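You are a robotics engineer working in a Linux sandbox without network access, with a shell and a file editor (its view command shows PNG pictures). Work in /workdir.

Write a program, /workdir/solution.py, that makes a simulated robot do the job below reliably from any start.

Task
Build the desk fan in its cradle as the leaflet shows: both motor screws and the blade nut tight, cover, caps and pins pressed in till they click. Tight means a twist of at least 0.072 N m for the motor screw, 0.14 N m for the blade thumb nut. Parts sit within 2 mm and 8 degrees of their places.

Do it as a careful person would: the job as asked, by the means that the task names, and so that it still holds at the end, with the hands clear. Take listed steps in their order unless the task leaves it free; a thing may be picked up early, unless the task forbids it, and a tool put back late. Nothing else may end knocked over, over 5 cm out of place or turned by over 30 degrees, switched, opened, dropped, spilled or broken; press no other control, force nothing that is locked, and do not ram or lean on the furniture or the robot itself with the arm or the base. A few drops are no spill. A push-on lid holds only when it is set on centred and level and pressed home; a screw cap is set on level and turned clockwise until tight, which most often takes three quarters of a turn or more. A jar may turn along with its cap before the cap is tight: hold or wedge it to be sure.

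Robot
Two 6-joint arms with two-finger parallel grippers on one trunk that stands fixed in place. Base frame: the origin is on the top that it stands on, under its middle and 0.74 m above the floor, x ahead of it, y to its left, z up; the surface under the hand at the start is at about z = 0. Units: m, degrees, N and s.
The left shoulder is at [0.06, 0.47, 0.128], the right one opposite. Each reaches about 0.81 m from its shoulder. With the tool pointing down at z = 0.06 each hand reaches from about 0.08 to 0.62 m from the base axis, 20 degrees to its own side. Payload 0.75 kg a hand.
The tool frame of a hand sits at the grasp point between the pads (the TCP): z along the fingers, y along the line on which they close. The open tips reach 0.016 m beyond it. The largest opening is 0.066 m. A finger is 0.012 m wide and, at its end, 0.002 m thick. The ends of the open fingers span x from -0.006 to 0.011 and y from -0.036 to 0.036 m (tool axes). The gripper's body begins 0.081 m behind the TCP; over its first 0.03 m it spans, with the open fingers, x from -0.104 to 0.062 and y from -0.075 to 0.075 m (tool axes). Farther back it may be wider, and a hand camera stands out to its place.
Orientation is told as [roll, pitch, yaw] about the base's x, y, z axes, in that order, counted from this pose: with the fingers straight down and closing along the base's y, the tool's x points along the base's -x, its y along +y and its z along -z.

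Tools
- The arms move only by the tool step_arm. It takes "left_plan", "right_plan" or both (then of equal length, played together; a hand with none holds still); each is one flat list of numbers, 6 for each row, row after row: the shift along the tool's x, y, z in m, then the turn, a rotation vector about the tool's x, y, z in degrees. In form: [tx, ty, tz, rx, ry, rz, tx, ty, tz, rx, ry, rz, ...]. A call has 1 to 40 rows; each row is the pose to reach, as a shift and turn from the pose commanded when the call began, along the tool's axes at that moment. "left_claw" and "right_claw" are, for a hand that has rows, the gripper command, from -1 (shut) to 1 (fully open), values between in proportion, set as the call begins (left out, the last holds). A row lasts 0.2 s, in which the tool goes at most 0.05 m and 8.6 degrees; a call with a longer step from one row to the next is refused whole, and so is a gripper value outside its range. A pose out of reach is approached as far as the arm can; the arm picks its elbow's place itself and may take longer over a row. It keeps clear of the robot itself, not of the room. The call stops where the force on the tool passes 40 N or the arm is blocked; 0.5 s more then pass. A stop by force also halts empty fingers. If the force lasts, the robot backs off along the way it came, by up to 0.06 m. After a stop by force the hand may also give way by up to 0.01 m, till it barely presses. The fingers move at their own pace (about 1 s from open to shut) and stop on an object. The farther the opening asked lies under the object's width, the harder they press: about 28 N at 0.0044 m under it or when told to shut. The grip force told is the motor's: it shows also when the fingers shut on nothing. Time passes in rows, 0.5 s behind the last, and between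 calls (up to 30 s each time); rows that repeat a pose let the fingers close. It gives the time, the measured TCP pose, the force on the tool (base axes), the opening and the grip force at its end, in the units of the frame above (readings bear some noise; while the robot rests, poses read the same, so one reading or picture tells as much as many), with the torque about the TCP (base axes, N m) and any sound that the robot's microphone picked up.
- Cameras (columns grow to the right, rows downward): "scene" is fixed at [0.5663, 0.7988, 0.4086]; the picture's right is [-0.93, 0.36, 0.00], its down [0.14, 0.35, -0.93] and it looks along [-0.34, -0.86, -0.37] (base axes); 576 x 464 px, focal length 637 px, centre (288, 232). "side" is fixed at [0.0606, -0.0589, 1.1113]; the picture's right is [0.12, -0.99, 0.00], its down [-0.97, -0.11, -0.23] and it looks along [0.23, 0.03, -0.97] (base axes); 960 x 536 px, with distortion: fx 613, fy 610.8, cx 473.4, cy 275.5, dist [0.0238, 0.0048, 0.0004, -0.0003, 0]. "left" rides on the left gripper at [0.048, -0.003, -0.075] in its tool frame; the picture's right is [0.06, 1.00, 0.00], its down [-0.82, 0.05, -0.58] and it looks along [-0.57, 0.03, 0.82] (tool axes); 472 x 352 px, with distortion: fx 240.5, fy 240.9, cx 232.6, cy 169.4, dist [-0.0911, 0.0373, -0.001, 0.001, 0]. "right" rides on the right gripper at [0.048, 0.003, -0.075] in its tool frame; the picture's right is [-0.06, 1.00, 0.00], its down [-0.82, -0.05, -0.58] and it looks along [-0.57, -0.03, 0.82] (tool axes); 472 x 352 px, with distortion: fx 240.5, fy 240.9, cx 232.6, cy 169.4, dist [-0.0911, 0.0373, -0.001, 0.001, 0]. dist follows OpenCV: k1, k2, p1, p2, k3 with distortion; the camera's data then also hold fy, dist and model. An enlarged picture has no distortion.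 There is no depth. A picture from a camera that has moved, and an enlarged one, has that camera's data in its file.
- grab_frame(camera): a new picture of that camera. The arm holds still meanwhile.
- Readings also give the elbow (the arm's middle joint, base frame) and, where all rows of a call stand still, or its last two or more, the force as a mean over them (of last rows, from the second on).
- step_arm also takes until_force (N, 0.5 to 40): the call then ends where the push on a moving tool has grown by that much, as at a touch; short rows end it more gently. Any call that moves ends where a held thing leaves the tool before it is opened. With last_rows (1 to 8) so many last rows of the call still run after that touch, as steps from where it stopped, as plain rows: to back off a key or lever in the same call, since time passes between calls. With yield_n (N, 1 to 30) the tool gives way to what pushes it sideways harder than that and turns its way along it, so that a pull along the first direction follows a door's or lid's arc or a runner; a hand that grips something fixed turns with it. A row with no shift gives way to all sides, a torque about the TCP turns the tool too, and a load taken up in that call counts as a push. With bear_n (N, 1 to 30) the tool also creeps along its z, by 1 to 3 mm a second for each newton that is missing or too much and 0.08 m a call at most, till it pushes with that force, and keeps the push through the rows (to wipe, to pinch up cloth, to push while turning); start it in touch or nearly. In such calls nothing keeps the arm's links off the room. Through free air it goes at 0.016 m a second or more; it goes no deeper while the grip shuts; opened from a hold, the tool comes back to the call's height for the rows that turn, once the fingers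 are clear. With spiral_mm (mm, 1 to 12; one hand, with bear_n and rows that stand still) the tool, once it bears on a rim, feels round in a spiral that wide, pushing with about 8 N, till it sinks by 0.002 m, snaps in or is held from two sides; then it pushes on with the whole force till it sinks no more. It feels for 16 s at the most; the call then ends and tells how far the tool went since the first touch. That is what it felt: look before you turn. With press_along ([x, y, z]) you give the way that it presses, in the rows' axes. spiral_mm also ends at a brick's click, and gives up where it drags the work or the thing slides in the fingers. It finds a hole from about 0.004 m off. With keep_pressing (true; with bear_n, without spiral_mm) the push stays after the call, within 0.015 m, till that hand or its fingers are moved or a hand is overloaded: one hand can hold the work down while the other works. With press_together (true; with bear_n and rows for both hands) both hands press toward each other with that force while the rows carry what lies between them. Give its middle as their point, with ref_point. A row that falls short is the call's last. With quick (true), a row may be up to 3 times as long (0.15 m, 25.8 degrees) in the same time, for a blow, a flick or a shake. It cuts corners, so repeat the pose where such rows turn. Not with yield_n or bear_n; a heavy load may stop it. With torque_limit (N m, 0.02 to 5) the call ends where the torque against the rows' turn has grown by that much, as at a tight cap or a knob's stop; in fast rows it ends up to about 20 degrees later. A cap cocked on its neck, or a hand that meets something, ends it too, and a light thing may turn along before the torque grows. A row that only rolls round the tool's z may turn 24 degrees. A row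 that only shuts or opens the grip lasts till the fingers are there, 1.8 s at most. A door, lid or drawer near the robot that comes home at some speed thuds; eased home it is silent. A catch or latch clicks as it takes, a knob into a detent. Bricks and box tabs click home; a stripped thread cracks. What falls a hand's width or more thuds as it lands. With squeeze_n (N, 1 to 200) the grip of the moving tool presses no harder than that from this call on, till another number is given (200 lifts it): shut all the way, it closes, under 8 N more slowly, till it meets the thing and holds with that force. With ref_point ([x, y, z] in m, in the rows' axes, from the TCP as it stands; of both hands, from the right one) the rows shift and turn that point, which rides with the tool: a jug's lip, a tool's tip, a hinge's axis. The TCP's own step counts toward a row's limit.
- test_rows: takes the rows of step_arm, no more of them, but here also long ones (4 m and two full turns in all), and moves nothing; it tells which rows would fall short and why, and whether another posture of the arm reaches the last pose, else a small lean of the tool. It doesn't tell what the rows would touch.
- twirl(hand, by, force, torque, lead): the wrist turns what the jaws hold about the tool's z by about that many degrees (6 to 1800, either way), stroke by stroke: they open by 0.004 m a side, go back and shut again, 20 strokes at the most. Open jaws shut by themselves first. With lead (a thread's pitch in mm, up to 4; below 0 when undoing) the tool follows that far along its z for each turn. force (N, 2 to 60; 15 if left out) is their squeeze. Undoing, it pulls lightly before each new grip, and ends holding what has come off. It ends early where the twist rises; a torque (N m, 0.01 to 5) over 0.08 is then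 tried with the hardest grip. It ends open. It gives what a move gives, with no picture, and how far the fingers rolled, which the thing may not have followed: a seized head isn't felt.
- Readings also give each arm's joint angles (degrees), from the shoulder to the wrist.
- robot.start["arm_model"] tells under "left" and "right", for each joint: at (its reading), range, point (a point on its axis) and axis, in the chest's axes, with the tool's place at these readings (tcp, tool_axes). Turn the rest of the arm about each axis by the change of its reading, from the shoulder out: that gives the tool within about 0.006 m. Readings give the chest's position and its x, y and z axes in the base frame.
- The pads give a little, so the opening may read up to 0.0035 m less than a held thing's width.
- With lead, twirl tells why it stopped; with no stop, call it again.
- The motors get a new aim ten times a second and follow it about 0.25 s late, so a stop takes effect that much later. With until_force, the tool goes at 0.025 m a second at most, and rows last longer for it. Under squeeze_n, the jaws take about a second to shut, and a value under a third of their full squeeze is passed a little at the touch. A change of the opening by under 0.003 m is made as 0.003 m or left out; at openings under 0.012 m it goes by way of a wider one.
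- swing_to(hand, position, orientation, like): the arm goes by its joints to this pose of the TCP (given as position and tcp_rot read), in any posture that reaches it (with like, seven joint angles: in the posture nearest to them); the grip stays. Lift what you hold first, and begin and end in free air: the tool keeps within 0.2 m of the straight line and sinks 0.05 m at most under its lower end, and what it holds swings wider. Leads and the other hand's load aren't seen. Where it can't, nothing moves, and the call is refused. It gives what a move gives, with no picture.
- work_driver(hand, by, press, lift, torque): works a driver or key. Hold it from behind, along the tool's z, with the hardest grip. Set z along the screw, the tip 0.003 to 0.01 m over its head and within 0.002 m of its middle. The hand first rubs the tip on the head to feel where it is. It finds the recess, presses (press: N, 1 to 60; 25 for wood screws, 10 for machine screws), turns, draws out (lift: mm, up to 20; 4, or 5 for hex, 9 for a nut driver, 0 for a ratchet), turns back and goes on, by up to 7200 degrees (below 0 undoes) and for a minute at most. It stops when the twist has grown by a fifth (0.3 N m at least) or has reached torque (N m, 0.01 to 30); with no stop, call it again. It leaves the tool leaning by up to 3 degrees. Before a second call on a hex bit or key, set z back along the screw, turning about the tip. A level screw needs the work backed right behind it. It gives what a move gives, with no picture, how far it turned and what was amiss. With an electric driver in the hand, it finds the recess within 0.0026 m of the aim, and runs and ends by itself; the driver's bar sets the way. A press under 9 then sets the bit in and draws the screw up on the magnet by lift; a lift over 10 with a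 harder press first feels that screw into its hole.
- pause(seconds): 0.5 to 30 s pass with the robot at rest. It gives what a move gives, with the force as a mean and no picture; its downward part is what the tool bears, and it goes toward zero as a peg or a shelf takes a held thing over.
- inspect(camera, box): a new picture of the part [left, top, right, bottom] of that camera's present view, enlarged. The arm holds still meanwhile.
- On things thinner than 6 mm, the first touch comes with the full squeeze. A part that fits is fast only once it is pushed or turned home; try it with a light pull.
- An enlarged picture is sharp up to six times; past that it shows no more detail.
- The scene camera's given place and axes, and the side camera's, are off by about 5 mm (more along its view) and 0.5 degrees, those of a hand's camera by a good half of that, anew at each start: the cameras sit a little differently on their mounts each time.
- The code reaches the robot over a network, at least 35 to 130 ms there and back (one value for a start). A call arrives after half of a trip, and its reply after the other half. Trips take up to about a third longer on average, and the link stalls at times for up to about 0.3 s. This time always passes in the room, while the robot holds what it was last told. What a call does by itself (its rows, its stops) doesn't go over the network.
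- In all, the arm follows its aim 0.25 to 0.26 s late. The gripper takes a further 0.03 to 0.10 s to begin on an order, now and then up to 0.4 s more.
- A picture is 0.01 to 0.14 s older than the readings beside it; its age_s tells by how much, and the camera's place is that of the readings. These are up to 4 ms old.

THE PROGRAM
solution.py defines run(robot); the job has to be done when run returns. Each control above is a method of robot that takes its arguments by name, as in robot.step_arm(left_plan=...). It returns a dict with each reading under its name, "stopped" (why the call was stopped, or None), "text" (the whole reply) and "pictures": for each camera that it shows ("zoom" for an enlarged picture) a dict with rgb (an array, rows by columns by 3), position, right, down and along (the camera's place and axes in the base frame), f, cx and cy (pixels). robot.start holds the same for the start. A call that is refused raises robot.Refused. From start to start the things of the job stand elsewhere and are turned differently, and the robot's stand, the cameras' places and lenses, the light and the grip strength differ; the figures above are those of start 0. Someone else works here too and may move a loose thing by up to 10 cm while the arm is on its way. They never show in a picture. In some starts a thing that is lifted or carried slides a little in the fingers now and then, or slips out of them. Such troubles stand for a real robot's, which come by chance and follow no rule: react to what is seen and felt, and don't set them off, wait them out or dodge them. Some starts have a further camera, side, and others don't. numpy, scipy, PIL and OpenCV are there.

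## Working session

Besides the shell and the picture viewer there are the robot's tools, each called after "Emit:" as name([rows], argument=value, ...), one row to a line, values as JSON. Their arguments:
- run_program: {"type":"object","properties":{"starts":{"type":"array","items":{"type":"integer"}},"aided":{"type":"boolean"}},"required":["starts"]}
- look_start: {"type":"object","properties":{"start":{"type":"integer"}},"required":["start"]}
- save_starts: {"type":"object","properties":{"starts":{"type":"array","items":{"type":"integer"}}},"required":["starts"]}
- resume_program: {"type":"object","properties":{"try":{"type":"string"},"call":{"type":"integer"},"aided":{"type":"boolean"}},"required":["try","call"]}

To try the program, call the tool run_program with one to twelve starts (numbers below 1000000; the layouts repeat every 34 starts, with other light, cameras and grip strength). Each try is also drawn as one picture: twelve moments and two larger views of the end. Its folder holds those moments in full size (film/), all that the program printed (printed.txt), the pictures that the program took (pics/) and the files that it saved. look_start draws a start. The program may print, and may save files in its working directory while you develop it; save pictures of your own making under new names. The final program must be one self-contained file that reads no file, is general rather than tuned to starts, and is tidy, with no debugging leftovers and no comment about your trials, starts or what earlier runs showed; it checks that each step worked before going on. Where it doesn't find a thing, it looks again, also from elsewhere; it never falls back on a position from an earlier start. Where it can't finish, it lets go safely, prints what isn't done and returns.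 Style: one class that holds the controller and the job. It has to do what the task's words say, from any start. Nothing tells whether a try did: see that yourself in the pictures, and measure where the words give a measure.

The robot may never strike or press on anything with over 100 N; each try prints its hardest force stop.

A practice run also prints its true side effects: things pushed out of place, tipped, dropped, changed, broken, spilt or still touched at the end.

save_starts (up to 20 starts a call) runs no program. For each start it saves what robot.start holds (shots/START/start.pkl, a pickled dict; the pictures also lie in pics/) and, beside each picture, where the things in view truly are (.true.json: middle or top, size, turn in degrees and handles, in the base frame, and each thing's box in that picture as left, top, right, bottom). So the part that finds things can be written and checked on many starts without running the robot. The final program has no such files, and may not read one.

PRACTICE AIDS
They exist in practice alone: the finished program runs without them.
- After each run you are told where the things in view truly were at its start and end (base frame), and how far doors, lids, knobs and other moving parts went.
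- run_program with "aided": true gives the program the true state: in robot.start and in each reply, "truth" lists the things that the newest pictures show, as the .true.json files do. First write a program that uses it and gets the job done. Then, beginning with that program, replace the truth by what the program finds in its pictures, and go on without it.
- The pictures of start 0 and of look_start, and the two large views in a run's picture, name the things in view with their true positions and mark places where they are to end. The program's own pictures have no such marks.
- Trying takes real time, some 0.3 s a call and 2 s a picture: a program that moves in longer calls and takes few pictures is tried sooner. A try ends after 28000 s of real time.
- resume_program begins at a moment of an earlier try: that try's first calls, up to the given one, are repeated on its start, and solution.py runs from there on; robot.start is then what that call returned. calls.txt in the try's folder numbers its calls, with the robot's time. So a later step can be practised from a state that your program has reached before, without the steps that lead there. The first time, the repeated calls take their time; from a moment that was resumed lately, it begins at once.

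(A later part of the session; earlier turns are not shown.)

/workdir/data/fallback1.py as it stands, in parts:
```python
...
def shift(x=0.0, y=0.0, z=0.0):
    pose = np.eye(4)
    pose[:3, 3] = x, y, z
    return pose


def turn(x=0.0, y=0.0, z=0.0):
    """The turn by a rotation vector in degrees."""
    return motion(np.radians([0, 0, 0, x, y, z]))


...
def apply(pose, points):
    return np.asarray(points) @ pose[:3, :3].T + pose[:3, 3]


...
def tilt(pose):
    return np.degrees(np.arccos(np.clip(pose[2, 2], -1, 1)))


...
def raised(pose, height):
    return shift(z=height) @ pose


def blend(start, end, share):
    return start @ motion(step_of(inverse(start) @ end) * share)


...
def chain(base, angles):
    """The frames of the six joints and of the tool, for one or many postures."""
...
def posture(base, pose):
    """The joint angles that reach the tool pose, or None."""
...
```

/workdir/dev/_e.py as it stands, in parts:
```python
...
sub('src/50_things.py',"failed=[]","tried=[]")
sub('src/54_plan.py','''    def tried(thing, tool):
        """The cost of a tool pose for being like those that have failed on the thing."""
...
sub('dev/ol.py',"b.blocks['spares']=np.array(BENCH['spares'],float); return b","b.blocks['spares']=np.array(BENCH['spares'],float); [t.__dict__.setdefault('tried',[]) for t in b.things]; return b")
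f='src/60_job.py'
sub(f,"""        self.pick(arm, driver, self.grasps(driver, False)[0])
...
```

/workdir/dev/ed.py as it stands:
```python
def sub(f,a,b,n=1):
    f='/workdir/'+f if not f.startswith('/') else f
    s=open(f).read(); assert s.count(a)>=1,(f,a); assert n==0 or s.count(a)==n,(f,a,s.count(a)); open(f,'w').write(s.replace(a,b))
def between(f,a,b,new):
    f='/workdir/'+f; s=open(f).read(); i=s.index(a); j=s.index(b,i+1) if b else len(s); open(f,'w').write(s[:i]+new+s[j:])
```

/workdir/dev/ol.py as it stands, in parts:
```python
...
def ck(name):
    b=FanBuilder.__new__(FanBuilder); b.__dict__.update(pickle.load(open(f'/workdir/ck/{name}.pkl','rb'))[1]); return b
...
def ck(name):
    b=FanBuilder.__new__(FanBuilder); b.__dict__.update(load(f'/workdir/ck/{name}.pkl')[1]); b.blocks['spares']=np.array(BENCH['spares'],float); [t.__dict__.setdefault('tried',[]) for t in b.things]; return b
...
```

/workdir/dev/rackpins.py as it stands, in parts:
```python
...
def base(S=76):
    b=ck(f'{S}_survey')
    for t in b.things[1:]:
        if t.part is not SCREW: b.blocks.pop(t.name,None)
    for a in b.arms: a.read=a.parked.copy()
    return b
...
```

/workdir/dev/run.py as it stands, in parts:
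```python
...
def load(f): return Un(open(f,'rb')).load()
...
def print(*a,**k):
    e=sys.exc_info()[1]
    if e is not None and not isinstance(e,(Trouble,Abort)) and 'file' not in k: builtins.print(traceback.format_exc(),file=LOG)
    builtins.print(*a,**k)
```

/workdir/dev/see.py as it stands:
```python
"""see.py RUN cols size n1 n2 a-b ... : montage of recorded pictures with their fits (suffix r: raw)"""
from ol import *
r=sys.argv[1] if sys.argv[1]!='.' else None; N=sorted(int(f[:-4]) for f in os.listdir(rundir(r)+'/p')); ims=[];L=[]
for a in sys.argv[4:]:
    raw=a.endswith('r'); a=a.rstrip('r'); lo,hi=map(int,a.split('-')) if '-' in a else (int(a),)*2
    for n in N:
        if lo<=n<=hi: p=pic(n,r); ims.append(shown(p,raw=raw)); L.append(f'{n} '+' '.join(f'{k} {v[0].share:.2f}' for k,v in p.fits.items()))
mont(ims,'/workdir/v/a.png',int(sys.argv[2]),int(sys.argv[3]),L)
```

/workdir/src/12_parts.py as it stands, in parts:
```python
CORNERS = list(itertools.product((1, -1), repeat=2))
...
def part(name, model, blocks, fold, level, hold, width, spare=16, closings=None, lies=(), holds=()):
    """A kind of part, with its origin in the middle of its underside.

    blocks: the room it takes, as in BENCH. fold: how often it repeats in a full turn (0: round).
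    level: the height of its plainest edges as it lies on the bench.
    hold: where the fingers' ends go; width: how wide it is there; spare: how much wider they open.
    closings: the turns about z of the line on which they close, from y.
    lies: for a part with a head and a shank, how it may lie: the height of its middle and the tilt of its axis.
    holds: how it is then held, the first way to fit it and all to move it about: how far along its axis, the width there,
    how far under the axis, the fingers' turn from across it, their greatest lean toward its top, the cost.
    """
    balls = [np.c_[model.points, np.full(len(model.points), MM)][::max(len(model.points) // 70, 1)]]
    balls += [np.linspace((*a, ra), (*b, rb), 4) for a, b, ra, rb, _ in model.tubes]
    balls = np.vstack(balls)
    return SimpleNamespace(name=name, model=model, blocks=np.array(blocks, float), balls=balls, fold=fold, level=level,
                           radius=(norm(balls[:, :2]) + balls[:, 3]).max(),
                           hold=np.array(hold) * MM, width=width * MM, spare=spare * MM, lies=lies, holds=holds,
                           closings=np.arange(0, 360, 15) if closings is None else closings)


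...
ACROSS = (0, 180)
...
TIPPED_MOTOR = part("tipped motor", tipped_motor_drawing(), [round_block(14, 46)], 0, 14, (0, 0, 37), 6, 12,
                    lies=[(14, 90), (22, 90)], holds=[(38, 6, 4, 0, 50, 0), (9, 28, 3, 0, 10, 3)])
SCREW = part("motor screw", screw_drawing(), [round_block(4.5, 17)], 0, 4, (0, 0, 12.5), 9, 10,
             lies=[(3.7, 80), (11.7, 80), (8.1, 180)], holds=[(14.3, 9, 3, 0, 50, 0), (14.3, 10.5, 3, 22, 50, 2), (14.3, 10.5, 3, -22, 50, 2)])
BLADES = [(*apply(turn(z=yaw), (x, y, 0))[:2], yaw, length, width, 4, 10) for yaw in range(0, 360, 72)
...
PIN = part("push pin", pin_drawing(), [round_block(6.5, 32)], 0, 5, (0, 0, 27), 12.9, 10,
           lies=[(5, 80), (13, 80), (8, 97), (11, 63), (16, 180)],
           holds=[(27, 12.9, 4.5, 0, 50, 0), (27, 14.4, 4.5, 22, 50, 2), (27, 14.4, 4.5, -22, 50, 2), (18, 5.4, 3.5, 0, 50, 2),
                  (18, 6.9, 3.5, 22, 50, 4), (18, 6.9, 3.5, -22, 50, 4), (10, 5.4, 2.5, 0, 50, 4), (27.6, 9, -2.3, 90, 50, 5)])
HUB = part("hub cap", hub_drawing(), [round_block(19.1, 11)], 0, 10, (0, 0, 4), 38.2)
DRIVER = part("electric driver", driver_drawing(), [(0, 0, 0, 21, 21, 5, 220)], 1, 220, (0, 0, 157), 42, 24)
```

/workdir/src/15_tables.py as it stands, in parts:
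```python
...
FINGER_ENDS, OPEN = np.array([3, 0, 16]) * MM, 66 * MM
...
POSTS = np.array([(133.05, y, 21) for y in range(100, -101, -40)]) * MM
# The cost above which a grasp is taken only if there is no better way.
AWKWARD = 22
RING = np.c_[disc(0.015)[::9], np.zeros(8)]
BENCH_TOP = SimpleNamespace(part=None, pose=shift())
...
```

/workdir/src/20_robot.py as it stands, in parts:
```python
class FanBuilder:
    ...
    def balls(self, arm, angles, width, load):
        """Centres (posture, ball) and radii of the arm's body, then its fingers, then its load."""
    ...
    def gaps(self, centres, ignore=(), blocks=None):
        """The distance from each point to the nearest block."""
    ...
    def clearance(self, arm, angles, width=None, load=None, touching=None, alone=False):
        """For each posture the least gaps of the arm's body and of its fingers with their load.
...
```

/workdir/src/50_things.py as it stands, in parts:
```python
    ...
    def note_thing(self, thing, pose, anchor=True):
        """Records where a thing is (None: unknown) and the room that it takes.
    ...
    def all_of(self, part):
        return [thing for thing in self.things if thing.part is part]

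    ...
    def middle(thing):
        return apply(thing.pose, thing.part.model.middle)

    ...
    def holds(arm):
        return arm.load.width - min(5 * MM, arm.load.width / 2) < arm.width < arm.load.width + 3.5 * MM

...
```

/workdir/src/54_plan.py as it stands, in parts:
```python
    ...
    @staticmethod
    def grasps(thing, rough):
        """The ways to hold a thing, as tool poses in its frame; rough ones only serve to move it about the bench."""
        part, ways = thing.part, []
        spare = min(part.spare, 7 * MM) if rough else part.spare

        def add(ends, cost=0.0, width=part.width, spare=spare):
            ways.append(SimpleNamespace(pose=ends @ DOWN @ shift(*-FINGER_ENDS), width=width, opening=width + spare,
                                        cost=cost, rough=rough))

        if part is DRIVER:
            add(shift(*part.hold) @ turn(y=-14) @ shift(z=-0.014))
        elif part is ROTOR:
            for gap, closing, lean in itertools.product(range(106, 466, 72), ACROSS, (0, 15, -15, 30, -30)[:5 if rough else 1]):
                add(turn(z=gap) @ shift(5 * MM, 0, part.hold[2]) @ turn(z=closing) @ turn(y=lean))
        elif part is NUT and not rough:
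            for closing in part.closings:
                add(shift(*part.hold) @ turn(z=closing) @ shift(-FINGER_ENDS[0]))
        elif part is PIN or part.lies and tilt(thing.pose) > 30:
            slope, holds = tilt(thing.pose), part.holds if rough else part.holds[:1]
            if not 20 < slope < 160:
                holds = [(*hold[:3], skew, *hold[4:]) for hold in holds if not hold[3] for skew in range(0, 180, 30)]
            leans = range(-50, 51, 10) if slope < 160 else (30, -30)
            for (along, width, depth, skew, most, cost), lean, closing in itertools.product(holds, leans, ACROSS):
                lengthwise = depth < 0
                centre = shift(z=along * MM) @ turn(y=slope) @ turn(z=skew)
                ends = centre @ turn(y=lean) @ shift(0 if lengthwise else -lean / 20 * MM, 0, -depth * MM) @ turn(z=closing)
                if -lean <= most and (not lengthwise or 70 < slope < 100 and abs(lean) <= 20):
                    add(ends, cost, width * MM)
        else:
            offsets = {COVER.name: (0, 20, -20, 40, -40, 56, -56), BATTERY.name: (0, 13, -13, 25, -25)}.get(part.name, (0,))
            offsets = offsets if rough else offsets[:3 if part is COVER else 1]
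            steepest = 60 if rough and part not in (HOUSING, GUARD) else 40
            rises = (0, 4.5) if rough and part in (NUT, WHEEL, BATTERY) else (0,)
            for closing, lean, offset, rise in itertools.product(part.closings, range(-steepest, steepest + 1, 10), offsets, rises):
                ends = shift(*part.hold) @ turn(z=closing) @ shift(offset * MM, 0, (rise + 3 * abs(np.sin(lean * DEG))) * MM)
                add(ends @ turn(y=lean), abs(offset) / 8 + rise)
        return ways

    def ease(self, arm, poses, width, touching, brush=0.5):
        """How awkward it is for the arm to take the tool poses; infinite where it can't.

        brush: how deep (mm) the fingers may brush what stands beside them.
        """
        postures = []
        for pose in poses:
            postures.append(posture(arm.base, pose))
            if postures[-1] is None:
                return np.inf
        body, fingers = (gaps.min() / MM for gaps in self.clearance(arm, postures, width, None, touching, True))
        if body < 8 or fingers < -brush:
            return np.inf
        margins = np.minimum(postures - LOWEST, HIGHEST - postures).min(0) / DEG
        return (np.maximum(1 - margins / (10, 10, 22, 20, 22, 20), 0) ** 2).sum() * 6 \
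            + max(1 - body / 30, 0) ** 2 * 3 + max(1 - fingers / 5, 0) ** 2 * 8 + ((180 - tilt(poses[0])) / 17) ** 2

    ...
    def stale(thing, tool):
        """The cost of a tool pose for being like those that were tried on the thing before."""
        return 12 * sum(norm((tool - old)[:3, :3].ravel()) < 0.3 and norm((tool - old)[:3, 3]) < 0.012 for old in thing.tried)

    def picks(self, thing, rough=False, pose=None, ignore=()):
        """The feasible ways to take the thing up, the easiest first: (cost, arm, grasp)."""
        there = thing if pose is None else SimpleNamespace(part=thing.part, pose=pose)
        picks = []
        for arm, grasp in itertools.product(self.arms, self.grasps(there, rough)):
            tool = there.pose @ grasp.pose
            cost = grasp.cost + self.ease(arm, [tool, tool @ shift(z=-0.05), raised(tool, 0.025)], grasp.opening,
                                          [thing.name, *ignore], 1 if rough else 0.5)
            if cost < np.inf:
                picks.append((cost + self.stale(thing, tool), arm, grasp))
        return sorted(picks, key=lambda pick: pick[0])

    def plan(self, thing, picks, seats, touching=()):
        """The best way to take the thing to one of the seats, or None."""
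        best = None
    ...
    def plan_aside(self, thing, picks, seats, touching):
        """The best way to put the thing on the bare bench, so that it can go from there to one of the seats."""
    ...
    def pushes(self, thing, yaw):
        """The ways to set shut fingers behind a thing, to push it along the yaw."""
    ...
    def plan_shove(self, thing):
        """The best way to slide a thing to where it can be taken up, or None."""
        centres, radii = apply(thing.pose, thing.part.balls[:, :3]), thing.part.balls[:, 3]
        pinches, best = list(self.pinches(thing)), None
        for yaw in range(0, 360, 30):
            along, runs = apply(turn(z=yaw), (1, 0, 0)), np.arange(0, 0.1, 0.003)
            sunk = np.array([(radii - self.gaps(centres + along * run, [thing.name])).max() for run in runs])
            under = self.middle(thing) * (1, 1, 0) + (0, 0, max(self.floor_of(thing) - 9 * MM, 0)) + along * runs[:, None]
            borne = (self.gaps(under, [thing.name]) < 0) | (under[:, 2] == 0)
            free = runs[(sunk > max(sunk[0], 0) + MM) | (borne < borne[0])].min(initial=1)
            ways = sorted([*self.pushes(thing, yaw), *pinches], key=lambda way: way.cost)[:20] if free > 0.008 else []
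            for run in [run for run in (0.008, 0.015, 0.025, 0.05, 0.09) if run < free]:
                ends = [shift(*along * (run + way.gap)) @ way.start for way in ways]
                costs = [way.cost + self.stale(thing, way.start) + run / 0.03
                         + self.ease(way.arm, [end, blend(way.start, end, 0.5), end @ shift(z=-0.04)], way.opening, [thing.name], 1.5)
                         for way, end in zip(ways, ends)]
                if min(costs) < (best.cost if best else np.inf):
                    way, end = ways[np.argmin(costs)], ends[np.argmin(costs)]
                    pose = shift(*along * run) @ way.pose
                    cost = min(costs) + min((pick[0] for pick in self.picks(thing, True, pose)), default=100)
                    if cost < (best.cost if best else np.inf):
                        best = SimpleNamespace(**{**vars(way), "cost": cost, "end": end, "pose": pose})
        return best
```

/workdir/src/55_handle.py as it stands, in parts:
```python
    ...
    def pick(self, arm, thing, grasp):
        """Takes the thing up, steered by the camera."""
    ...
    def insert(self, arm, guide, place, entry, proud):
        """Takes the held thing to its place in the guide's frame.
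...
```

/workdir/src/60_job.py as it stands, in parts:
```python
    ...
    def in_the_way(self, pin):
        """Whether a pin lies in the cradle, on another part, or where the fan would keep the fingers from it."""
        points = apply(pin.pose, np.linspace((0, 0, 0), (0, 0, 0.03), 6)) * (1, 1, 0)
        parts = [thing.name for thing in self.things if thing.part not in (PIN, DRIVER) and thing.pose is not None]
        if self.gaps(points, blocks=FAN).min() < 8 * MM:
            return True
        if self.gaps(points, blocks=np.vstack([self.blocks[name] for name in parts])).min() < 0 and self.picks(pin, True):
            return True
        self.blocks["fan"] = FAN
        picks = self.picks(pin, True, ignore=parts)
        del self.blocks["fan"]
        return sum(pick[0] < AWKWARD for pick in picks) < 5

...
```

```bash
cd /workdir/dev; python3 - <<'E'
from ed import *
sub('src/54_plan.py','''    def grasps(thing, rough):
        """The ways to hold a thing, as tool poses in its frame; rough ones only serve to move it about the bench."""
''','''    def grasps(thing, rough, roll=0):
        """The ways to hold a thing, as tool poses in its frame; rough ones only serve to move it about the bench.

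        roll: how far the hand leans to the side of a lying thing.
        """
''')
between('src/54_plan.py','''            slope, holds = tilt(thing.pose), part.holds if rough else part.holds[:1]
''','''        else:
            offsets = {''','''            slope = tilt(thing.pose)
            skews = range(0, 180, 30) if not 20 < slope < 160 else (0, 22, -22) if rough else (0,)
            leans = range(-50, 51, 10) if slope < 160 else (30, -30)
            for hold, skew, lean, closing in itertools.product(part.holds[:None if rough else 1], skews, leans, ACROSS):
                along, width, depth, most, cost = hold
                lengthwise, askew = depth < 0, abs(skew) == 22
                centre = shift(z=along * MM) @ turn(y=slope) @ turn(z=skew + 90 * lengthwise) @ turn(x=roll) @ turn(y=lean)
                ends = centre @ shift(0 if lengthwise else -lean / 20 * MM, 0, -depth * MM) @ turn(z=closing)
                if -lean <= most and (not lengthwise or 70 < slope < 100 and abs(lean) <= 20 and skew == roll == 0):
                    add(ends, cost + 2 * askew + abs(roll) / 5, (width + 1.5 * askew) * MM)
''')
sub('src/54_plan.py','''        for pose in poses:
            postures.append(posture(arm.base, pose))
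            if postures[-1] is None:
                return np.inf
''','''        corners = FINGER_ENDS + np.array([(0.005 * a, width / 2 * b, 0) for a, b in CORNERS])
        for pose in poses:
            postures.append(posture(arm.base, pose))
            if postures[-1] is None or apply(pose, corners)[:, 2].min() < -1.5 * MM:
                return np.inf
''')
between('src/54_plan.py','''        picks = []
        for arm, grasp in itertools.product(self.arms, self.grasps(there, rough)):''','''        return sorted(picks, key''','''        picks = []
        for roll in (0, 15, -15) if rough and thing.part.lies else (0,):
            for arm, grasp in itertools.product(self.arms, self.grasps(there, rough, roll)):
                tool = there.pose @ grasp.pose
                cost = grasp.cost + self.ease(arm, [tool, tool @ shift(z=-0.05), raised(tool, 0.025)], grasp.opening,
                                              [thing.name, *ignore], 1 if rough else 0.5)
                if cost < np.inf:
                    picks.append((cost + self.stale(thing, tool), arm, grasp))
            if any(pick[0] < EASY for pick in picks):
                break
''')
sub('src/15_tables.py','''# The cost above which a grasp is taken only if there is no better way.
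AWKWARD = 22
''','''# The costs of a grasp below which no other is sought, and above which it is taken only if there is no better way.
EASY, AWKWARD = 12, 22
''')
sub('src/12_parts.py','''holds=[(38, 6, 4, 0, 50, 0), (9, 28, 3, 0, 10, 3)])''','''holds=[(38, 6, 4, 50, 0), (9, 28, 3, 10, 3)])''')
sub('src/12_parts.py','''holds=[(14.3, 9, 3, 0, 50, 0), (14.3, 10.5, 3, 22, 50, 2), (14.3, 10.5, 3, -22, 50, 2)])''','''holds=[(14.3, 9, 3, 50, 0)])''')
between('src/12_parts.py','''           holds=[(27, 12.9, 4.5, 0, 50, 0)''','''HUB = part(''','''           holds=[(27, 12.9, 4.5, 50, 0), (27, 12.9, 2, 50, 3), (18, 5.4, 3.5, 50, 2), (10, 5.4, 2.5, 50, 4),
                  (5.5, 5.4, 2, 50, 6), (27.6, 9, -2.3, 50, 5)])
''')
sub('src/12_parts.py','''    how far under the axis, the fingers' turn from across it, their greatest lean toward its top, the cost.''','''    how far under the axis (above it, the fingers close lengthwise), their greatest lean toward its top, the cost.''')
sub('src/60_job.py','''        return sum(pick[0] < AWKWARD for pick in picks) < 5''','''        return sum(pick[0] < EASY for pick in picks) < 5''')
sub('src/54_plan.py','''                costs = [way.cost + self.stale(thing, way.start) + run / 0.03
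                         + self.ease(way.arm, [end, blend(way.start, end, 0.5), end @ shift(z=-0.04)], way.opening, [thing.name], 1.5)
                         for way, end in zip(ways, ends)]
''','''                costs = []
                for way, end in zip(ways, ends):
                    path = [blend(end, way.start, share) for share in np.arange(0, 1, 0.006 / (run + way.gap))]
                    costs.append(way.cost + self.stale(thing, way.start) + run / 0.03
                                 + self.ease(way.arm, [*path, end @ shift(z=-0.04)], way.opening, [thing.name], 1.5))
''')
E
grep -n "^CORNERS" ../src/*.py
cat > rackpins3.py <<'E'
from rackpins import *
import pickle
b=base(); t=b.all_of(PIN)[3]
for k,X in list(enumerate(pickle.load(open('/workdir/data/hardpins.pkl','rb'))))[int(sys.argv[1])::2]:
    b.note_thing(t,X); t.tried=[]; t0=time.time()
    P=b.picks(t,True); c=min((p[0] for p in P),default=np.inf); s=''
    if P:
        w=b.plan_aside(t,P,(),()); s='NO ASIDE' if w is None else f'aside {w.cost:.0f}'
    if c>AWKWARD:
        w=b.plan_shove(t); s+=' NONE' if w is None else f' shove {w.cost:.0f} lean {180-tilt(w.start):.0f} {apply(w.start,FINGER_ENDS)/MM} -> {apply(w.end,FINGER_ENDS)/MM}'
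    print(k,np.round(b.middle(t)/MM),f'tilt {tilt(X):.0f} head {np.degrees(np.arctan2(X[1,2],X[0,2])):.0f} pick {c:.0f} n {len(P)}',s,f'({time.time()-t0:.0f}s)',flush=True)
E
(timeout 500 python3 rackpins3.py 1 > /tmp/r1.txt 2>&1 &) ; timeout 500 python3 rackpins3.py 0 > /tmp/r2.txt 2>&1; sleep 25; cat /tmp/r1.txt /tmp/r2.txt | sort -n
```

```text
../src/12_parts.py:3:CORNERS = list(itertools.product((1, -1), repeat=2))
0 [145.  15.  11.] tilt 80 head 85 pick 19 n 7 aside 19 (1s)
1 [ 148. -115.    9.] tilt 66 head -179 pick 11 n 7 aside 12 (1s)
2 [157. -51.   9.] tilt 66 head 161 pick 7 n 12 aside 9 (1s)
3 [ 155. -110.    9.] tilt 66 head -160 pick 9 n 8 aside 11 (0s)
4 [151.  74.   9.] tilt 66 head 174 pick 14 n 17 aside 18 (1s)
5 [158. -19.   8.] tilt 68 head 134 pick 9 n 6 aside 11 (0s)
6 [154.  38.   9.] tilt 66 head 176 pick 12 n 23 aside 16 (1s)
7 [148.  74.   9.] tilt 99 head 2 pick 10 n 11 aside 14 (1s)
8 [150.  -8.   9.] tilt 66 head 159 pick 17 n 15 aside 19 (1s)
9 [147.  18.  11.] tilt 80 head 88 pick 17 n 7 aside 18 (1s)
10 [136.  41.  11.] tilt 80 head 6 pick 21 n 11 aside 23 (1s)
11 [154.  44.   8.] tilt 96 head 26 pick 13 n 21 aside 16 (1s)
12 [163.  64.   5.] tilt 80 head -65 pick 12 n 9 aside 13 (1s)
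13 [152.  -8.   9.] tilt 66 head -106 pick inf n 0  shove 127 lean 25 [163.89   7.92   9.19] -> [153.89  -9.4    9.19] (4s)
14 [160. 104.   5.] tilt 80 head -78 pick inf n 0  shove 38 lean 15 [182.16  81.73   8.  ] -> [164.84  91.73   8.  ] (9s)
15 [157. -53.   5.] tilt 80 head 75 pick 20 n 1 aside 23 (1s)
16 [156.   9.   8.] tilt 68 head 115 pick 15 n 7 aside 16 (1s)
17 [156. -16.   6.] tilt 90 head 69 pick 16 n 3 aside 17 (1s)
18 [147.  84.   9.] tilt 89 head 20 pick 10 n 12 aside 13 (1s)
19 [145.  58.  11.] tilt 80 head 85 pick 14 n 12 aside 15 (1s)
20 [137.  75.  11.] tilt 80 head 136 pick 16 n 12 aside 18 (1s)
21 [138.   4.  11.] tilt 80 head 42 pick 20 n 1 aside 20 (1s)
22 [138.  74.  11.] tilt 80 head -1 pick 12 n 10 aside 15 (1s)
23 [154.  57.   8.] tilt 96 head 60 pick inf n 0  shove 28 lean 25 [167.42  80.1    8.69] -> [161.42  69.7    8.69] (6s)
```

```bash
cd /workdir/dev; cat > _r4.py <<'E'
from rackpins import *
import pickle
b=base(); t=b.all_of(PIN)[3]
for k in (13,14):
    X=pickle.load(open('/workdir/data/hardpins.pkl','rb'))[k]; b.note_thing(t,X); t.tried=[]
    centres, radii = apply(t.pose, t.part.balls[:, :3]), t.part.balls[:, 3]
    for yaw in range(0,360,30):
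        along, runs = apply(turn(z=yaw), (1, 0, 0)), np.arange(0, 0.1, 0.003)
        sunk = np.array([(radii - b.gaps(centres + along * run, [t.name])).max() for run in runs])
        free = runs[(sunk > max(sunk[0], 0) + MM)].min(initial=1)
        ways=sorted(b.pushes(t,yaw),key=lambda w:w.cost)
        pk=[round(min((p[0] for p in b.picks(t,True,shift(*along*run)@t.pose)),default=99)) for run in (.008,.015,.025,.05) if run<free]
        print(k,yaw,f'free {free/MM:.0f}',[round(w.cost) for w in ways[:20:5] if w.cost<1e9],pk)
E
python3 _r4.py
```

```text
13 0 free 39 [7, 11, 18] [12, 11, 10]
13 30 free 45 [7, 11, 18] [13, 6, 5]
13 60 free 81 [18, 20] [9, 5, 6, 8]
13 90 free 1000 [10] [5, 7, 19, 8]
13 120 free 9 [5, 7, 9, 13] [5]
13 150 free 6 [5, 8, 15] []
13 180 free 6 [6, 7, 10, 15] []
13 210 free 6 [17, 19, 20, 23] []
13 240 free 9 [17, 20, 22, 23] [99]
13 270 free 1000 [] [99, 19, 7, 99]
13 300 free 75 [30] [99, 16, 5, 8]
13 330 free 45 [7, 13] [14, 16, 5]
14 0 free 30 [] [7, 7, 9]
14 30 free 33 [] [6, 7, 7]
14 60 free 60 [] [6, 6, 6, 7]
14 90 free 1000 [] [6, 5, 6, 4]
14 120 free 15 [6, 9, 11, 14] [8]
14 150 free 9 [6, 12, 17] [17]
14 180 free 9 [6, 7] [99]
14 210 free 9 [6, 13, 15] [99]
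14 240 free 15 [16, 20, 23, 26] [99]
14 270 free 1000 [17, 18, 19, 23] [12, 13, 7, 99]
14 300 free 54 [17, 21, 26] [12, 8, 7, 16]
14 330 free 33 [28] [9, 9, 7]
```

```bash
cd /workdir; grep "^73 \|^76 " ck/index.txt | tr '\n' ';'; ls dev | tr '\n' ' '; ls data | tr '\n' ' '; dev/py <<'E'
b=ck('73_board'); a=b.right
for q in [(3.3,-10.4,147.8,-19.4,55.6,-41.9),(3.9,-12.3,147.0,-18.6,57.8,-42.0),(4.1,-12.0,146.6,-18.5,58.5,-42.3)]:
    Q=np.radians([q]); c,r=b.balls(a,Q,.066,None)
    told=b.balls(a,Q-a.zeros,.066,None)[0][:,11:]-(*a.base[:2,3],0)
    g=(b.gaps(told,blocks=KEEP_OUT)-r[11:])[0]/MM; o=np.argsort(g)[:4]
    print(q,[(11+i,round(g[i],1),np.round(told[0,i]/MM).tolist(),r[11+i]/MM) for i in o], [x/MM for x in b.clearance(a,Q,.066,None,['battery cover 3'],True)])
print(np.degrees(a.zeros),a.errors[:6]/UNITS); print(BODY[11:])
E
```

```text
76 cal 081_start76 80;73 cal 081_start73 80;76 survey 081_start76 221;73 survey 081_start73 299;73 clear 081_start73 363;73 housing 081_start73 387;73 motor 081_start73 435;73 screws 081_start73 538;73 tight 081_start73 615;73 rotor 081_start73 649;73 nut 081_start73 760;73 battery 081_start73 832;73 board 081_start73 870;73 cover 081_start73 1039;73 wheel 081_start73 1097;73 guard 081_start73 1131;__pycache__ _e.py _proof.py _r4.py _t.py chg.py ed.py lg lib.py lq lt mark.py meas.py mont.py off.py ol.py plan_view.py plot.py py rackpins.py rackpins2.py rackpins3.py ring.py run.py see.py truths.py batt_a.pkl batt_a.png batt_b.pkl batt_b.png board_a.pkl board_a.png board_b.pkl board_b.png cal0.pkl cal17.pkl cal3.pkl cal4.pkl calfit0.pkl calfit17.pkl calfit3.pkl calfit4.pkl ck_old close0.pkl close5.pkl cover_a.pkl cover_a.png cover_b.pkl cover_b.png driver16.pkl driverfit.pkl drops drv.pkl drv.png excand.pkl exrows.pkl exsnr.pkl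 f0_left_-0.7.pkl f0_left_-0.7.png f0_left_0.pkl f0_left_0.png f0_left_1.pkl f0_left_1.png f0_right_-0.7.pkl f0_right_-0.7.png f0_right_0.pkl f0_right_0.png f0_right_1.pkl f0_right_1.png f17_left_-0.7.pkl f17_left_-0.7.png f17_left_0.pkl f17_left_0.png f17_left_1.pkl f17_left_1.png f17_right_-0.7.pkl f17_right_-0.7.png f17_right_0.pkl f17_right_0.png f17_right_1.pkl f17_right_1.png f3_left_-0.7.pkl f3_left_-0.7.png f3_left_0.pkl f3_left_0.png f3_left_1.pkl f3_left_1.png f3_right_-0.7.pkl f3_right_-0.7.png f3_right_0.pkl f3_right_0.png f3_right_1.pkl f3_right_1.png f4_left_-0.7.pkl f4_left_-0.7.png f4_left_0.pkl f4_left_0.png f4_left_1.pkl f4_left_1.png f4_right_-0.7.pkl f4_right_-0.7.png f4_right_0.pkl f4_right_0.png f4_right_1.pkl f4_right_1.png fallback1.py fing_left_-0.5.pkl fing_left_-0.5.png fing_left_-0.8.pkl fing_left_-0.8.png fing_left_-1.pkl fing_left_-1.png fing_left_0.5.pkl fing_left_0.5.png fing_left_0.pkl fing_left_0.png fing_left_1.pkl fing_left_1.png fing_right_-0.5.pkl fing_right_-0.5.png fing_right_-0.8.pkl fing_right_-0.8.png fing_right_-1.pkl fing_right_-1.png fing_right_0.5.pkl fing_right_0.5.png fing_right_0.pkl fing_right_0.png fing_right_1.pkl fing_right_1.png finger.pkl fric0.pkl fric4.pkl grip-111_-1.pkl grip-111_-1.png grip-111_0.pkl grip-111_0.png grip-111_1.pkl grip-111_1.png grip-21_-1.pkl grip-21_-1.png grip-21_1.pkl grip-21_1.png grip.txt guard_a.pkl guard_a.png guard_b.pkl guard_b.png hardpins.pkl hcap_a.pkl hcap_a.png hcap_b.pkl hcap_b.png hous_a.pkl hous_a.png hous_b.pkl hous_b.png leaf.pkl leaf.png lf5.pkl mid.pkl mid.png motor_a.pkl motor_a.png motor_b.pkl motor_b.png nut_a.pkl nut_a.png nut_b.pkl nut_b.png pin_a.pkl pin_a.png pinex.pkl pinposes0.pkl pinposes1.pkl pinposes10.pkl pinposes12.pkl pinposes18.pkl pinposes21.pkl pinposes5.pkl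 pinposes6.pkl pinposes7.pkl pinposes9.pkl pins1.pkl pins10.pkl pins12.pkl pins18.pkl pins21.pkl pins6.pkl pins7.pkl pins9.pkl rack_a.pkl rack_a.png rotor_a.pkl rotor_a.png rotor_b.pkl rotor_b.png scr_fits.pkl screw_a.pkl screw_a.png screws.pkl self.pkl selfD.npy side0.pkl side0.png src_bak1 src_bak10 src_bak11 src_bak2 src_bak3 src_bak4 src_bak5 src_bak6 src_bak7 src_bak8 src_bak9 stand.pkl sus.npy sv0.pkl sv1.pkl sv10.pkl sv12.pkl sv18.pkl sv21.pkl sv5.pkl sv6.pkl sv7.pkl sv9.pkl svy0.pkl svy1.pkl svy10.pkl svy12.pkl svy18.pkl svy2.pkl svy21.pkl svy23.pkl svy3.pkl svy4.pkl svy6.pkl svy7.pkl wcap_a.pkl wcap_a.png wcap_b.pkl wcap_b.png wheelrows.pkl (3.3, -10.4, 147.8, -19.4, 55.6, -41.9) [(np.int64(57), np.float64(9.3), [121.0, -2.0, 67.0], np.float64(11.45)), (np.int64(54), np.float64(12.8), [121.0, -7.0, 52.0], np.float64(8.6)), (np.int64(24), np.float64(15.5), [127.0, 20.0, 109.0], np.float64(20.0)), (np.int64(51), np.float64(15.6), [122.0, -11.0, 40.0], np.float64(6.32))] [array([9.28]), array([27.66])]
(3.9, -12.3, 147.0, -18.6, 57.8, -42.0) [(np.int64(57), np.float64(10.5), [122.0, 1.0, 76.0], np.float64(11.45)), (np.int64(54), np.float64(14.2), [123.0, -3.0, 61.0], np.float64(8.6)), (np.int64(51), np.float64(17.1), [123.0, -7.0, 49.0], np.float64(6.32)), (np.int64(56), np.float64(18.0), [129.0, 12.0, 71.0], np.float64(11.45))] [array([10.53]), array([31.77])]
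(4.1, -12.0, 146.6, -18.5, 58.5, -42.3) [(np.int64(57), np.float64(10.9), [122.0, 2.0, 77.0], np.float64(11.45)), (np.int64(54), np.float64(14.4), [123.0, -3.0, 62.0], np.float64(8.6)), (np.int64(51), np.float64(17.2), [124.0, -7.0, 50.0], np.float64(6.32)), (np.int64(56), np.float64(18.3), [130.0, 12.0, 72.0], np.float64(11.45))] [array([10.92]), array([32.25])]
[ 0.   -0.45 -0.25 -4.59 -2.58 -2.4 ] [-33.    28.19   0.11  -0.37   0.33   1.54]
[[   6.    0.    0. -160.   42.]
 [   6.    0.    0. -120.   42.]
 [   6.   -8.  -60.  -86.   20.]
 [   6.   -8.  -36.  -86.   20.]
 [   6.   -8.  -12.  -86.   20.]
 [   6.   -8.   12.  -86.   20.]
 [   6.   -8.   36.  -86.   20.]
 [   6.   -8.   60.  -86.   20.]
 [   6.    8.  -60.  -86.   20.]
 [   6.    8.  -36.  -86.   20.]
 [   6.    8.  -12.  -86.   20.]
 [   6.    8.   12.  -86.   20.]
 [   6.    8.   36.  -86.   20.]
 [   6.    8.   60.  -86.   20.]
 [   6.   51.    0.  -74.   19.]
 [   6.   35.    0. -100.   22.]
 [   6.  -55.    0. -135.   32.]
 [   6.  -98.  -10. -113.   22.]
 [   6.  -98.   10. -113.   22.]
 [   6.  -76.  -10. -116.   22.]
 [   6.  -76.   10. -116.   22.]
 [   6.  -92.  -10. -138.   22.]
 [   6.  -92.   10. -138.   22.]]
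```

```bash
cd /workdir; cat > solution.py <<'E'
import sys; sys.path.insert(0,'/workdir/dev'); from run import *; import run as R
@guarded
def run(robot):
    if R.START==76: job(robot,after='survey',until='clear',limit=6)
    else: job(robot,after='board',until='wheel',limit=6)
E
```

```text
(no output)
```

Emit:
resume_program(try="081_start76", call=221, aided=true)

```text
start 76: the program ran to its end; ended at 524 s after 70 calls; force stops 0; side effects: none; picture: runs/082_start76/film.png
truly, at the start (base frame, m): desk fan housing middle [0.235, 0.213, 0.024], turned -25.0 degrees; eared motor middle [0.422, 0.21, 0.023], turned -159.0 degrees; fan rotor middle [0.501, -0.493, 0.005], turned -25.0 degrees; battery pack middle [0.553, 0.31, 0.009], turned 102.0 degrees; speed board middle [0.39, -0.3, 0.014], turned 48.0 degrees; front guard middle [0.154, -0.231, 0.014], turned -39.0 degrees; motor screw middle [0.45, 0.055, 0.03], turned 0.0 degrees; motor screw middle [0.45, 0.015, 0.03], turned 0.0 degrees; push pin middle [0.437, 0.307, 0.005], turned 142.0 degrees; push pin middle [0.532, -0.294, 0.005], turned -130.0 degrees; push pin middle [0.462, -0.03, 0.011], turned 175.0 degrees; push pin middle [0.355, -0.042, 0.013], turned -121.0 degrees; blade thumb nut middle [0.499, 0.273, 0.007], turned -91.0 degrees; battery cover middle [0.265, -0.386, 0.01], turned -1.0 degrees; speed wheel cap middle [0.243, -0.453, 0.007], turned -9.0 degrees; hub cap middle [0.322, -0.232, 0.005], turned -62.0 degrees
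truly, at the end (base frame, m): desk fan housing middle [0.235, 0.213, 0.024], turned -25.0 degrees; eared motor middle [0.422, 0.21, 0.023], turned -159.0 degrees; fan rotor middle [0.501, -0.493, 0.005], turned -25.0 degrees; battery pack middle [0.553, 0.31, 0.009], turned 102.0 degrees; speed board middle [0.39, -0.3, 0.014], turned 48.0 degrees; front guard middle [0.154, -0.231, 0.014], turned -39.0 degrees; motor screw middle [0.45, 0.055, 0.03], turned 0.0 degrees; motor screw middle [0.45, 0.015, 0.03], turned 0.0 degrees; push pin middle [0.437, 0.307, 0.005], turned 142.0 degrees; push pin middle [0.532, -0.294, 0.005], turned -130.0 degrees; push pin middle [0.177, 0.06, 0.005], turned -90.0 degrees; push pin middle [0.177, -0.002, 0.005], turned -86.0 degrees; blade thumb nut middle [0.499, 0.273, 0.007], turned -91.0 degrees; battery cover middle [0.265, -0.386, 0.01], turned -1.0 degrees; speed wheel cap middle [0.243, -0.453, 0.007], turned -9.0 degrees; hub cap middle [0.322, -0.232, 0.005], turned -62.0 degrees
082_start76 last ck ['clear:291']
```

Emit:
resume_program(try="081_start73", call=870, aided=true)

```text
start 73: the program ran to its end; ended at 1641 s after 107 calls; force stops 0; side effects: none; picture: runs/083_start73/film.png
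truly, at the start (base frame, m): desk fan housing middle [0.185, 0.204, 0.024], turned 61.0 degrees; eared motor middle [0.203, -0.015, 0.023], turned 95.0 degrees; fan rotor middle [0.533, -0.358, 0.005], turned 110.0 degrees; battery pack middle [0.549, 0.274, 0.009], turned 50.0 degrees; speed board middle [0.397, -0.226, 0.014], turned -54.0 degrees; front guard middle [0.136, -0.197, 0.014], turned -141.0 degrees; motor screw middle [0.45, 0.055, 0.03], turned 0.0 degrees; motor screw middle [0.45, 0.015, 0.03], turned 0.0 degrees; push pin middle [0.272, -0.04, 0.013], turned -72.0 degrees; push pin middle [0.318, -0.262, 0.005], turned -94.0 degrees; push pin middle [0.453, -0.278, 0.005], turned 177.0 degrees; push pin middle [0.327, -0.295, 0.005], turned -84.0 degrees; blade thumb nut middle [0.446, 0.133, 0.007], turned 83.0 degrees; battery cover middle [0.208, -0.532, 0.01], turned -120.0 degrees; speed wheel cap middle [0.359, -0.491, 0.007], turned -148.0 degrees; hub cap middle [0.348, -0.405, 0.005], turned -113.0 degrees
truly, at the end (base frame, m): desk fan housing middle [0.317, -0.045, 0.032], turned 0.0 degrees; eared motor middle [0.316, -0.016, 0.034], turned -1.0 degrees; fan rotor middle [0.318, -0.016, 0.043], turned 168.0 degrees; battery pack middle [0.287, -0.117, 0.055], turned 0.0 degrees; speed board middle [0.355, -0.117, 0.064], turned -180.0 degrees; front guard middle [0.136, -0.197, 0.014], turned -141.0 degrees; motor screw middle [0.343, -0.016, 0.028], turned -151.0 degrees; motor screw middle [0.291, -0.016, 0.028], turned 168.0 degrees; push pin middle [0.147, 0.046, 0.005], turned 156.0 degrees; push pin middle [0.318, -0.262, 0.005], turned -94.0 degrees; push pin middle [0.453, -0.278, 0.005], turned 177.0 degrees;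 push pin middle [0.327, -0.295, 0.005], turned -84.0 degrees; blade thumb nut middle [0.316, -0.016, 0.055], turned 119.0 degrees; battery cover middle [0.317, -0.116, 0.059], turned 0.0 degrees; speed wheel cap middle [0.355, -0.117, 0.075], turned -121.0 degrees; hub cap middle [0.348, -0.405, 0.005], turned -113.0 degrees
1506 s: the right arm fell short
083_start73 last ck ['wheel:977']
```

```bash
cd /workdir; cut -c1-200 runs/082*/log.txt | tail -32; dev/lq 083 60 | cut -c1-200
```

```text
[221 408s 119r] ===== clearing the cradle
[221 408s 120r] >> set_aside push pin 15
[221 408s 122r] >> pick push pin 15 right rough lean 0 at [51.14 -4.9  10.22]
[235 428s 131r] locate push pin 15 True share 0.98 ex 0.92 n 141 moved [ 0.26  0.21 -0.29 -0.01 -0.92  0.  ] ERR [-0.   0.2 -0. ]
[237 430s 132r] locate push pin 15 True share 0.95 ex 0.84 n 137 moved [ 0.25 -0.22  0.09  0.08  0.1  -0.  ] ERR [-0.2  0.   0.3]
[239 432s 133r] settle 0.57
[240 434s 134r] settle 0.32
[243 436s 135r] check_load push pin w 0.0115 share 0.99 ex 0.90 n 109 moved [ 1.35 -0.51 -0.25 -1.84 -0.83 -0.  ] ERR [ 0.1  0.4 -0.2]
[245 441s 138r] check_load push pin w 0.0115 share 0.99 ex 0.79 n 111 moved [ 1.4  -0.19 -0.18 -1.2  -0.7  -0.  ] ERR [-0.2  0.9  0.1]
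[247 445s 140r] lower 0.7 off [ 0.54 -1.05  0.79 -0.19  0.17  0.15] xy [-0.72 -1.03]
[250 449s 142r] >> find push pin 15
[255 458s 149r] examine [-140.   45.] [0] (12,) like 0.76 -> push pin [-139.68   43.29    5.  ] tilt 80 yaw -178 ERR [ 0.3  0.3 -0. ]
[255 458s 151r] >> set_aside push pin 16
[255 458s 154r] >> pick push pin 16 right rough lean 10 at [144.08  -0.9    8.44]
[268 481s 163r] locate push pin 16 True share 0.89 ex 0.72 n 136 moved [ 0.3   0.31 -0.1   0.25 -0.49 -0.  ] ERR [ 0.6 -0.3  0.2]
[270 482s 164r] locate push pin 16 True share 0.94 ex 0.72 n 140 moved [ 0.27  0.21  0.05  0.06 -0.04  0.  ] ERR [ 0.8 -0.3  0.4]
[273 486s 165r] settle 0.37
[275 488s 166r] settle 0.42
[278 491s 168r] check_load push pin w 0.004 share 0.94 ex 0.70 n 114 moved [ 0.85  0.4   0.72  0.31 -0.22 -0.  ] ERR [1.  1.  0.6]
[280 500s 173r] check_load push pin w 0.004 share 0.95 ex 0.84 n 117 moved [ 0.59  0.39  0.67  0.21 -0.19 -0.  ] ERR [-0.1  0.4 -0.3]
[282 504s 175r] lower 0.6 off [ 0.72 -0.24 -0.6   0.19 -0.11  0.19] xy [ 0.71 -0.24]
[285 508s 176r] >> find push pin 16
[290 518s 183r] examine [-141.  105.] [0] (12,) like 0.74 -> push pin [-140.31  105.19    5.  ] tilt 80 yaw 180 ERR [-0.3  0.2 -0. ]
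[291 524s 186r] CHECKPOINT clear 291
[870 1486s 564r] ===== battery cover
[874 1496s 567r] >> pick battery cover 3 right  lean 20 at [-108.37 -486.83    0.44]
[881 1506s 570r] TEXT right hand out of reach, approached as far as the arm can: row 2 (row 2: the arm would meet the robot's body
[881 1506s 570r] TROUBLE the right arm fell short
[881 1506s 570r] >> recover
[886 1512s 572r] >> find battery cover 3
[891 1521s 577r] >> pick battery cover 3 right  lean 30 at [-108.22 -487.17    0.31]
[901 1535s 583r] >> insert battery cover [  0.37 -71.14  49.34   0.06  -0.14  -0.02]
[912 1556s 595r] lower 0.8 off [-0.25  0.02  0.77  0.33  0.33 -0.16] xy [-0.25  0.02]
[929 1580s 610r] press [2.0, 1.8, 1.7, 1.7, 0.9, 0.9, 0.8]
[931 1582s 612r] thumb battery cover 3 True
[932 1584s 612r] ===== speed wheel cap
[932 1584s 613r] >> pick speed wheel cap 10 right  lean 0 at [  44.59 -445.91   -0.22]
[954 1607s 624r] >> insert speed wheel cap [ 38.32 -72.68  69.93   0.04  -0.15  19.98]
[963 1621s 635r] lower 0.5 off [-0.87  0.62  0.49 -0.1   0.45  0.17] xy [-1.04  0.29]
[974 1637s 643r] press [3.6, 1.9, 1.2, 1.0, 1.0]
[976 1640s 645r] thumb speed wheel cap 10 True
```

```bash
cd /workdir; cat > dev/jt <<'E'
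#!/bin/bash
awk -v a=$2 -v b=$3 '$1>=a && $1<=b' /workdir/runs/$1*/joints.txt | awk '{printf "%s %s %s n%s p%s | goal",$1,$2,$3,$4,$5; for(i=12;i<=17;i++) printf " %.1f",$i; printf " | got-goal"; for(i=18;i<=23;i++) printf " %.2f",$i-$(i-6); printf " | aim-got"; for(i=24;i<=29;i++) printf " %.2f",$i-$(i-6); print ""}'
E
chmod +x dev/jt; dev/jt 081_start70 1212 1236; sed -n 1228,1234p runs/081_start70/calls.txt; grep "passed its" runs/081_start70/log.txt | head -1
```

```text
1215 right pick n13 p0 | goal 45.6 39.1 63.2 -18.7 84.4 112.2 | got-goal 0.31 0.05 -0.26 0.06 0.14 0.39 | aim-got -0.41 -0.37 -0.38 -0.21 -0.12 -0.25
1217 right pick n3 p0 | goal 44.7 40.2 66.7 -19.4 80.0 113.1 | got-goal -0.10 -0.31 0.48 0.38 -0.54 -0.25 | aim-got -0.20 -0.18 -0.74 -0.51 0.25 0.16
1219 right settle n1 p0 | goal 44.5 40.4 67.4 -19.4 79.0 113.2 | got-goal 0.21 -0.28 -0.00 -0.25 -0.01 0.20 | aim-got -0.43 -0.02 -0.55 -0.09 0.06 -0.10
1220 right settle n1 p0 | goal 44.5 40.4 67.4 -19.4 79.0 113.2 | got-goal 0.15 -0.30 0.02 -0.05 -0.05 -0.09 | aim-got -0.47 0.14 -0.55 0.17 0.09 -0.05
1221 right settle n1 p0 | goal 44.5 40.4 67.4 -19.4 79.0 113.2 | got-goal 0.12 -0.33 0.03 0.03 -0.07 -0.15 | aim-got -0.50 0.33 -0.56 0.13 0.12 0.15
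1222 right settle n1 p0 | goal 44.5 40.4 67.4 -19.4 79.0 113.2 | got-goal 0.13 -0.25 -0.10 -0.02 0.09 -0.13 | aim-got -0.57 0.43 -0.46 0.16 -0.00 0.20
1223 right settle n1 p0 | goal 44.5 40.4 67.4 -19.4 79.0 113.2 | got-goal 0.13 -0.22 -0.12 -0.02 0.09 -0.14 | aim-got -0.61 0.55 -0.40 0.18 -0.04 0.27
1224 right settle n1 p0 | goal 44.5 40.4 67.4 -19.4 79.0 113.2 | got-goal 0.13 -0.22 -0.12 -0.02 0.09 -0.14 | aim-got -0.67 0.68 -0.35 0.19 -0.07 0.33
1225 right settle n1 p0 | goal 44.5 40.4 67.4 -19.4 79.0 113.2 | got-goal 0.12 -0.07 -0.38 0.05 0.36 -0.28 | aim-got -0.71 0.72 -0.16 0.15 -0.26 0.51
1226 right settle n1 p0 | goal 44.5 40.4 67.4 -19.4 79.0 113.2 | got-goal 0.12 -0.08 -0.37 0.02 0.28 -0.19 | aim-got -0.76 0.80 -0.02 0.15 -0.33 0.55
1227 right settle n1 p0 | goal 44.5 40.4 67.4 -19.4 79.0 113.2 | got-goal 0.12 -0.13 -0.28 -0.02 0.16 -0.16 | aim-got -0.81 0.91 0.06 0.18 -0.34 0.61
1228 right settle n1 p0 | goal 44.5 40.4 67.4 -19.4 79.0 113.2 | got-goal 0.09 -0.24 -0.09 0.04 -0.03 -0.09 | aim-got -0.84 1.07 0.06 0.13 -0.28 0.60
1229 right pick n4 p0 | goal 44.1 40.9 68.6 -19.6 77.3 113.4 | got-goal 0.70 -1.27 -0.21 -0.45 0.43 -0.09 | aim-got -1.47 2.25 0.17 0.27 -0.70 0.64
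1230 right settle n2 p0 | goal 44.1 40.9 68.6 -19.6 77.3 113.4 | got-goal 0.58 -1.23 -0.32 -0.12 0.50 -0.39 | aim-got -1.66 2.78 0.32 0.38 -0.92 0.92
1233 right recover n1 p1 | goal 44.7 39.7 68.2 -19.7 78.1 112.9 | got-goal -0.02 -0.03 0.08 0.04 -0.19 0.00 | aim-got -1.10 0.94 -0.18 0.15 -0.31 0.57
1228 1891.7 s step_arm
1229 1893.5 s step_arm
1230 1894.6 s step_arm
1231 1896.0 s step_arm
1232 1896.8 s swing_to
1233 1897.8 s step_arm
1234 1898.9 s step_arm
[1231 1896s 1254r] STOPPED step_arm stopped in row 3 (right hand): the force on the tool passed its limit at 40 N (the readings are from after the stop); the commanded pose is now the measured one
```

```bash
cd /workdir; dev/py <<'E'
b=ck('70_guard'); a=b.right
for q in [(44.6,40.2,67.3,-19.4,79.0,113.1),(44.7,39.7,68.3,-19.7,77.8,113.0)]:
    Q=np.radians([q]); c,r=b.balls(a,Q,.023,None)
    for n,blk in b.blocks.items():
        g=(b.gaps(c,blocks=blk)-r)[0]/MM
        if g.min()<25: print(n,round(g.min(),1),g.argmin(),np.round(c[0,g.argmin()]/MM),r[g.argmin()]/MM)
    print(P6(chain(a.base,Q[0])[6]))
print(b.blocks['leaflet'][[0,5,12]])
E
cd dev; python3 see.py 081_start70 2 600 1216-1218r 2>&1 | tail -2
```

```text
rack 0.8 69 [ 127. -109.   34.] 3.2800000000000002
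right base -1.6 0 [-206. -372.  213.] 55.0
push pin 16 5.3 59 [ 135. -116.   24.] 1.0
[ 144.49 -107.91   39.38   84.15  138.34  -14.62]
rack 0.5 69 [ 127. -109.   33.] 3.2800000000000002
right base -0.9 0 [-207. -372.  214.] 55.0
push pin 16 4.7 59 [ 135. -116.   24.] 1.0
[ 144.52 -107.59   38.95   83.34  138.53  -13.68]
[[313.63  37.37  -1.28 102.   213.     0.    26.  ]
 [343.62  36.7   -1.28  72.   213.     0.   130.  ]
 [385.61  35.76  -1.28  30.   213.     0.   275.6 ]]
```

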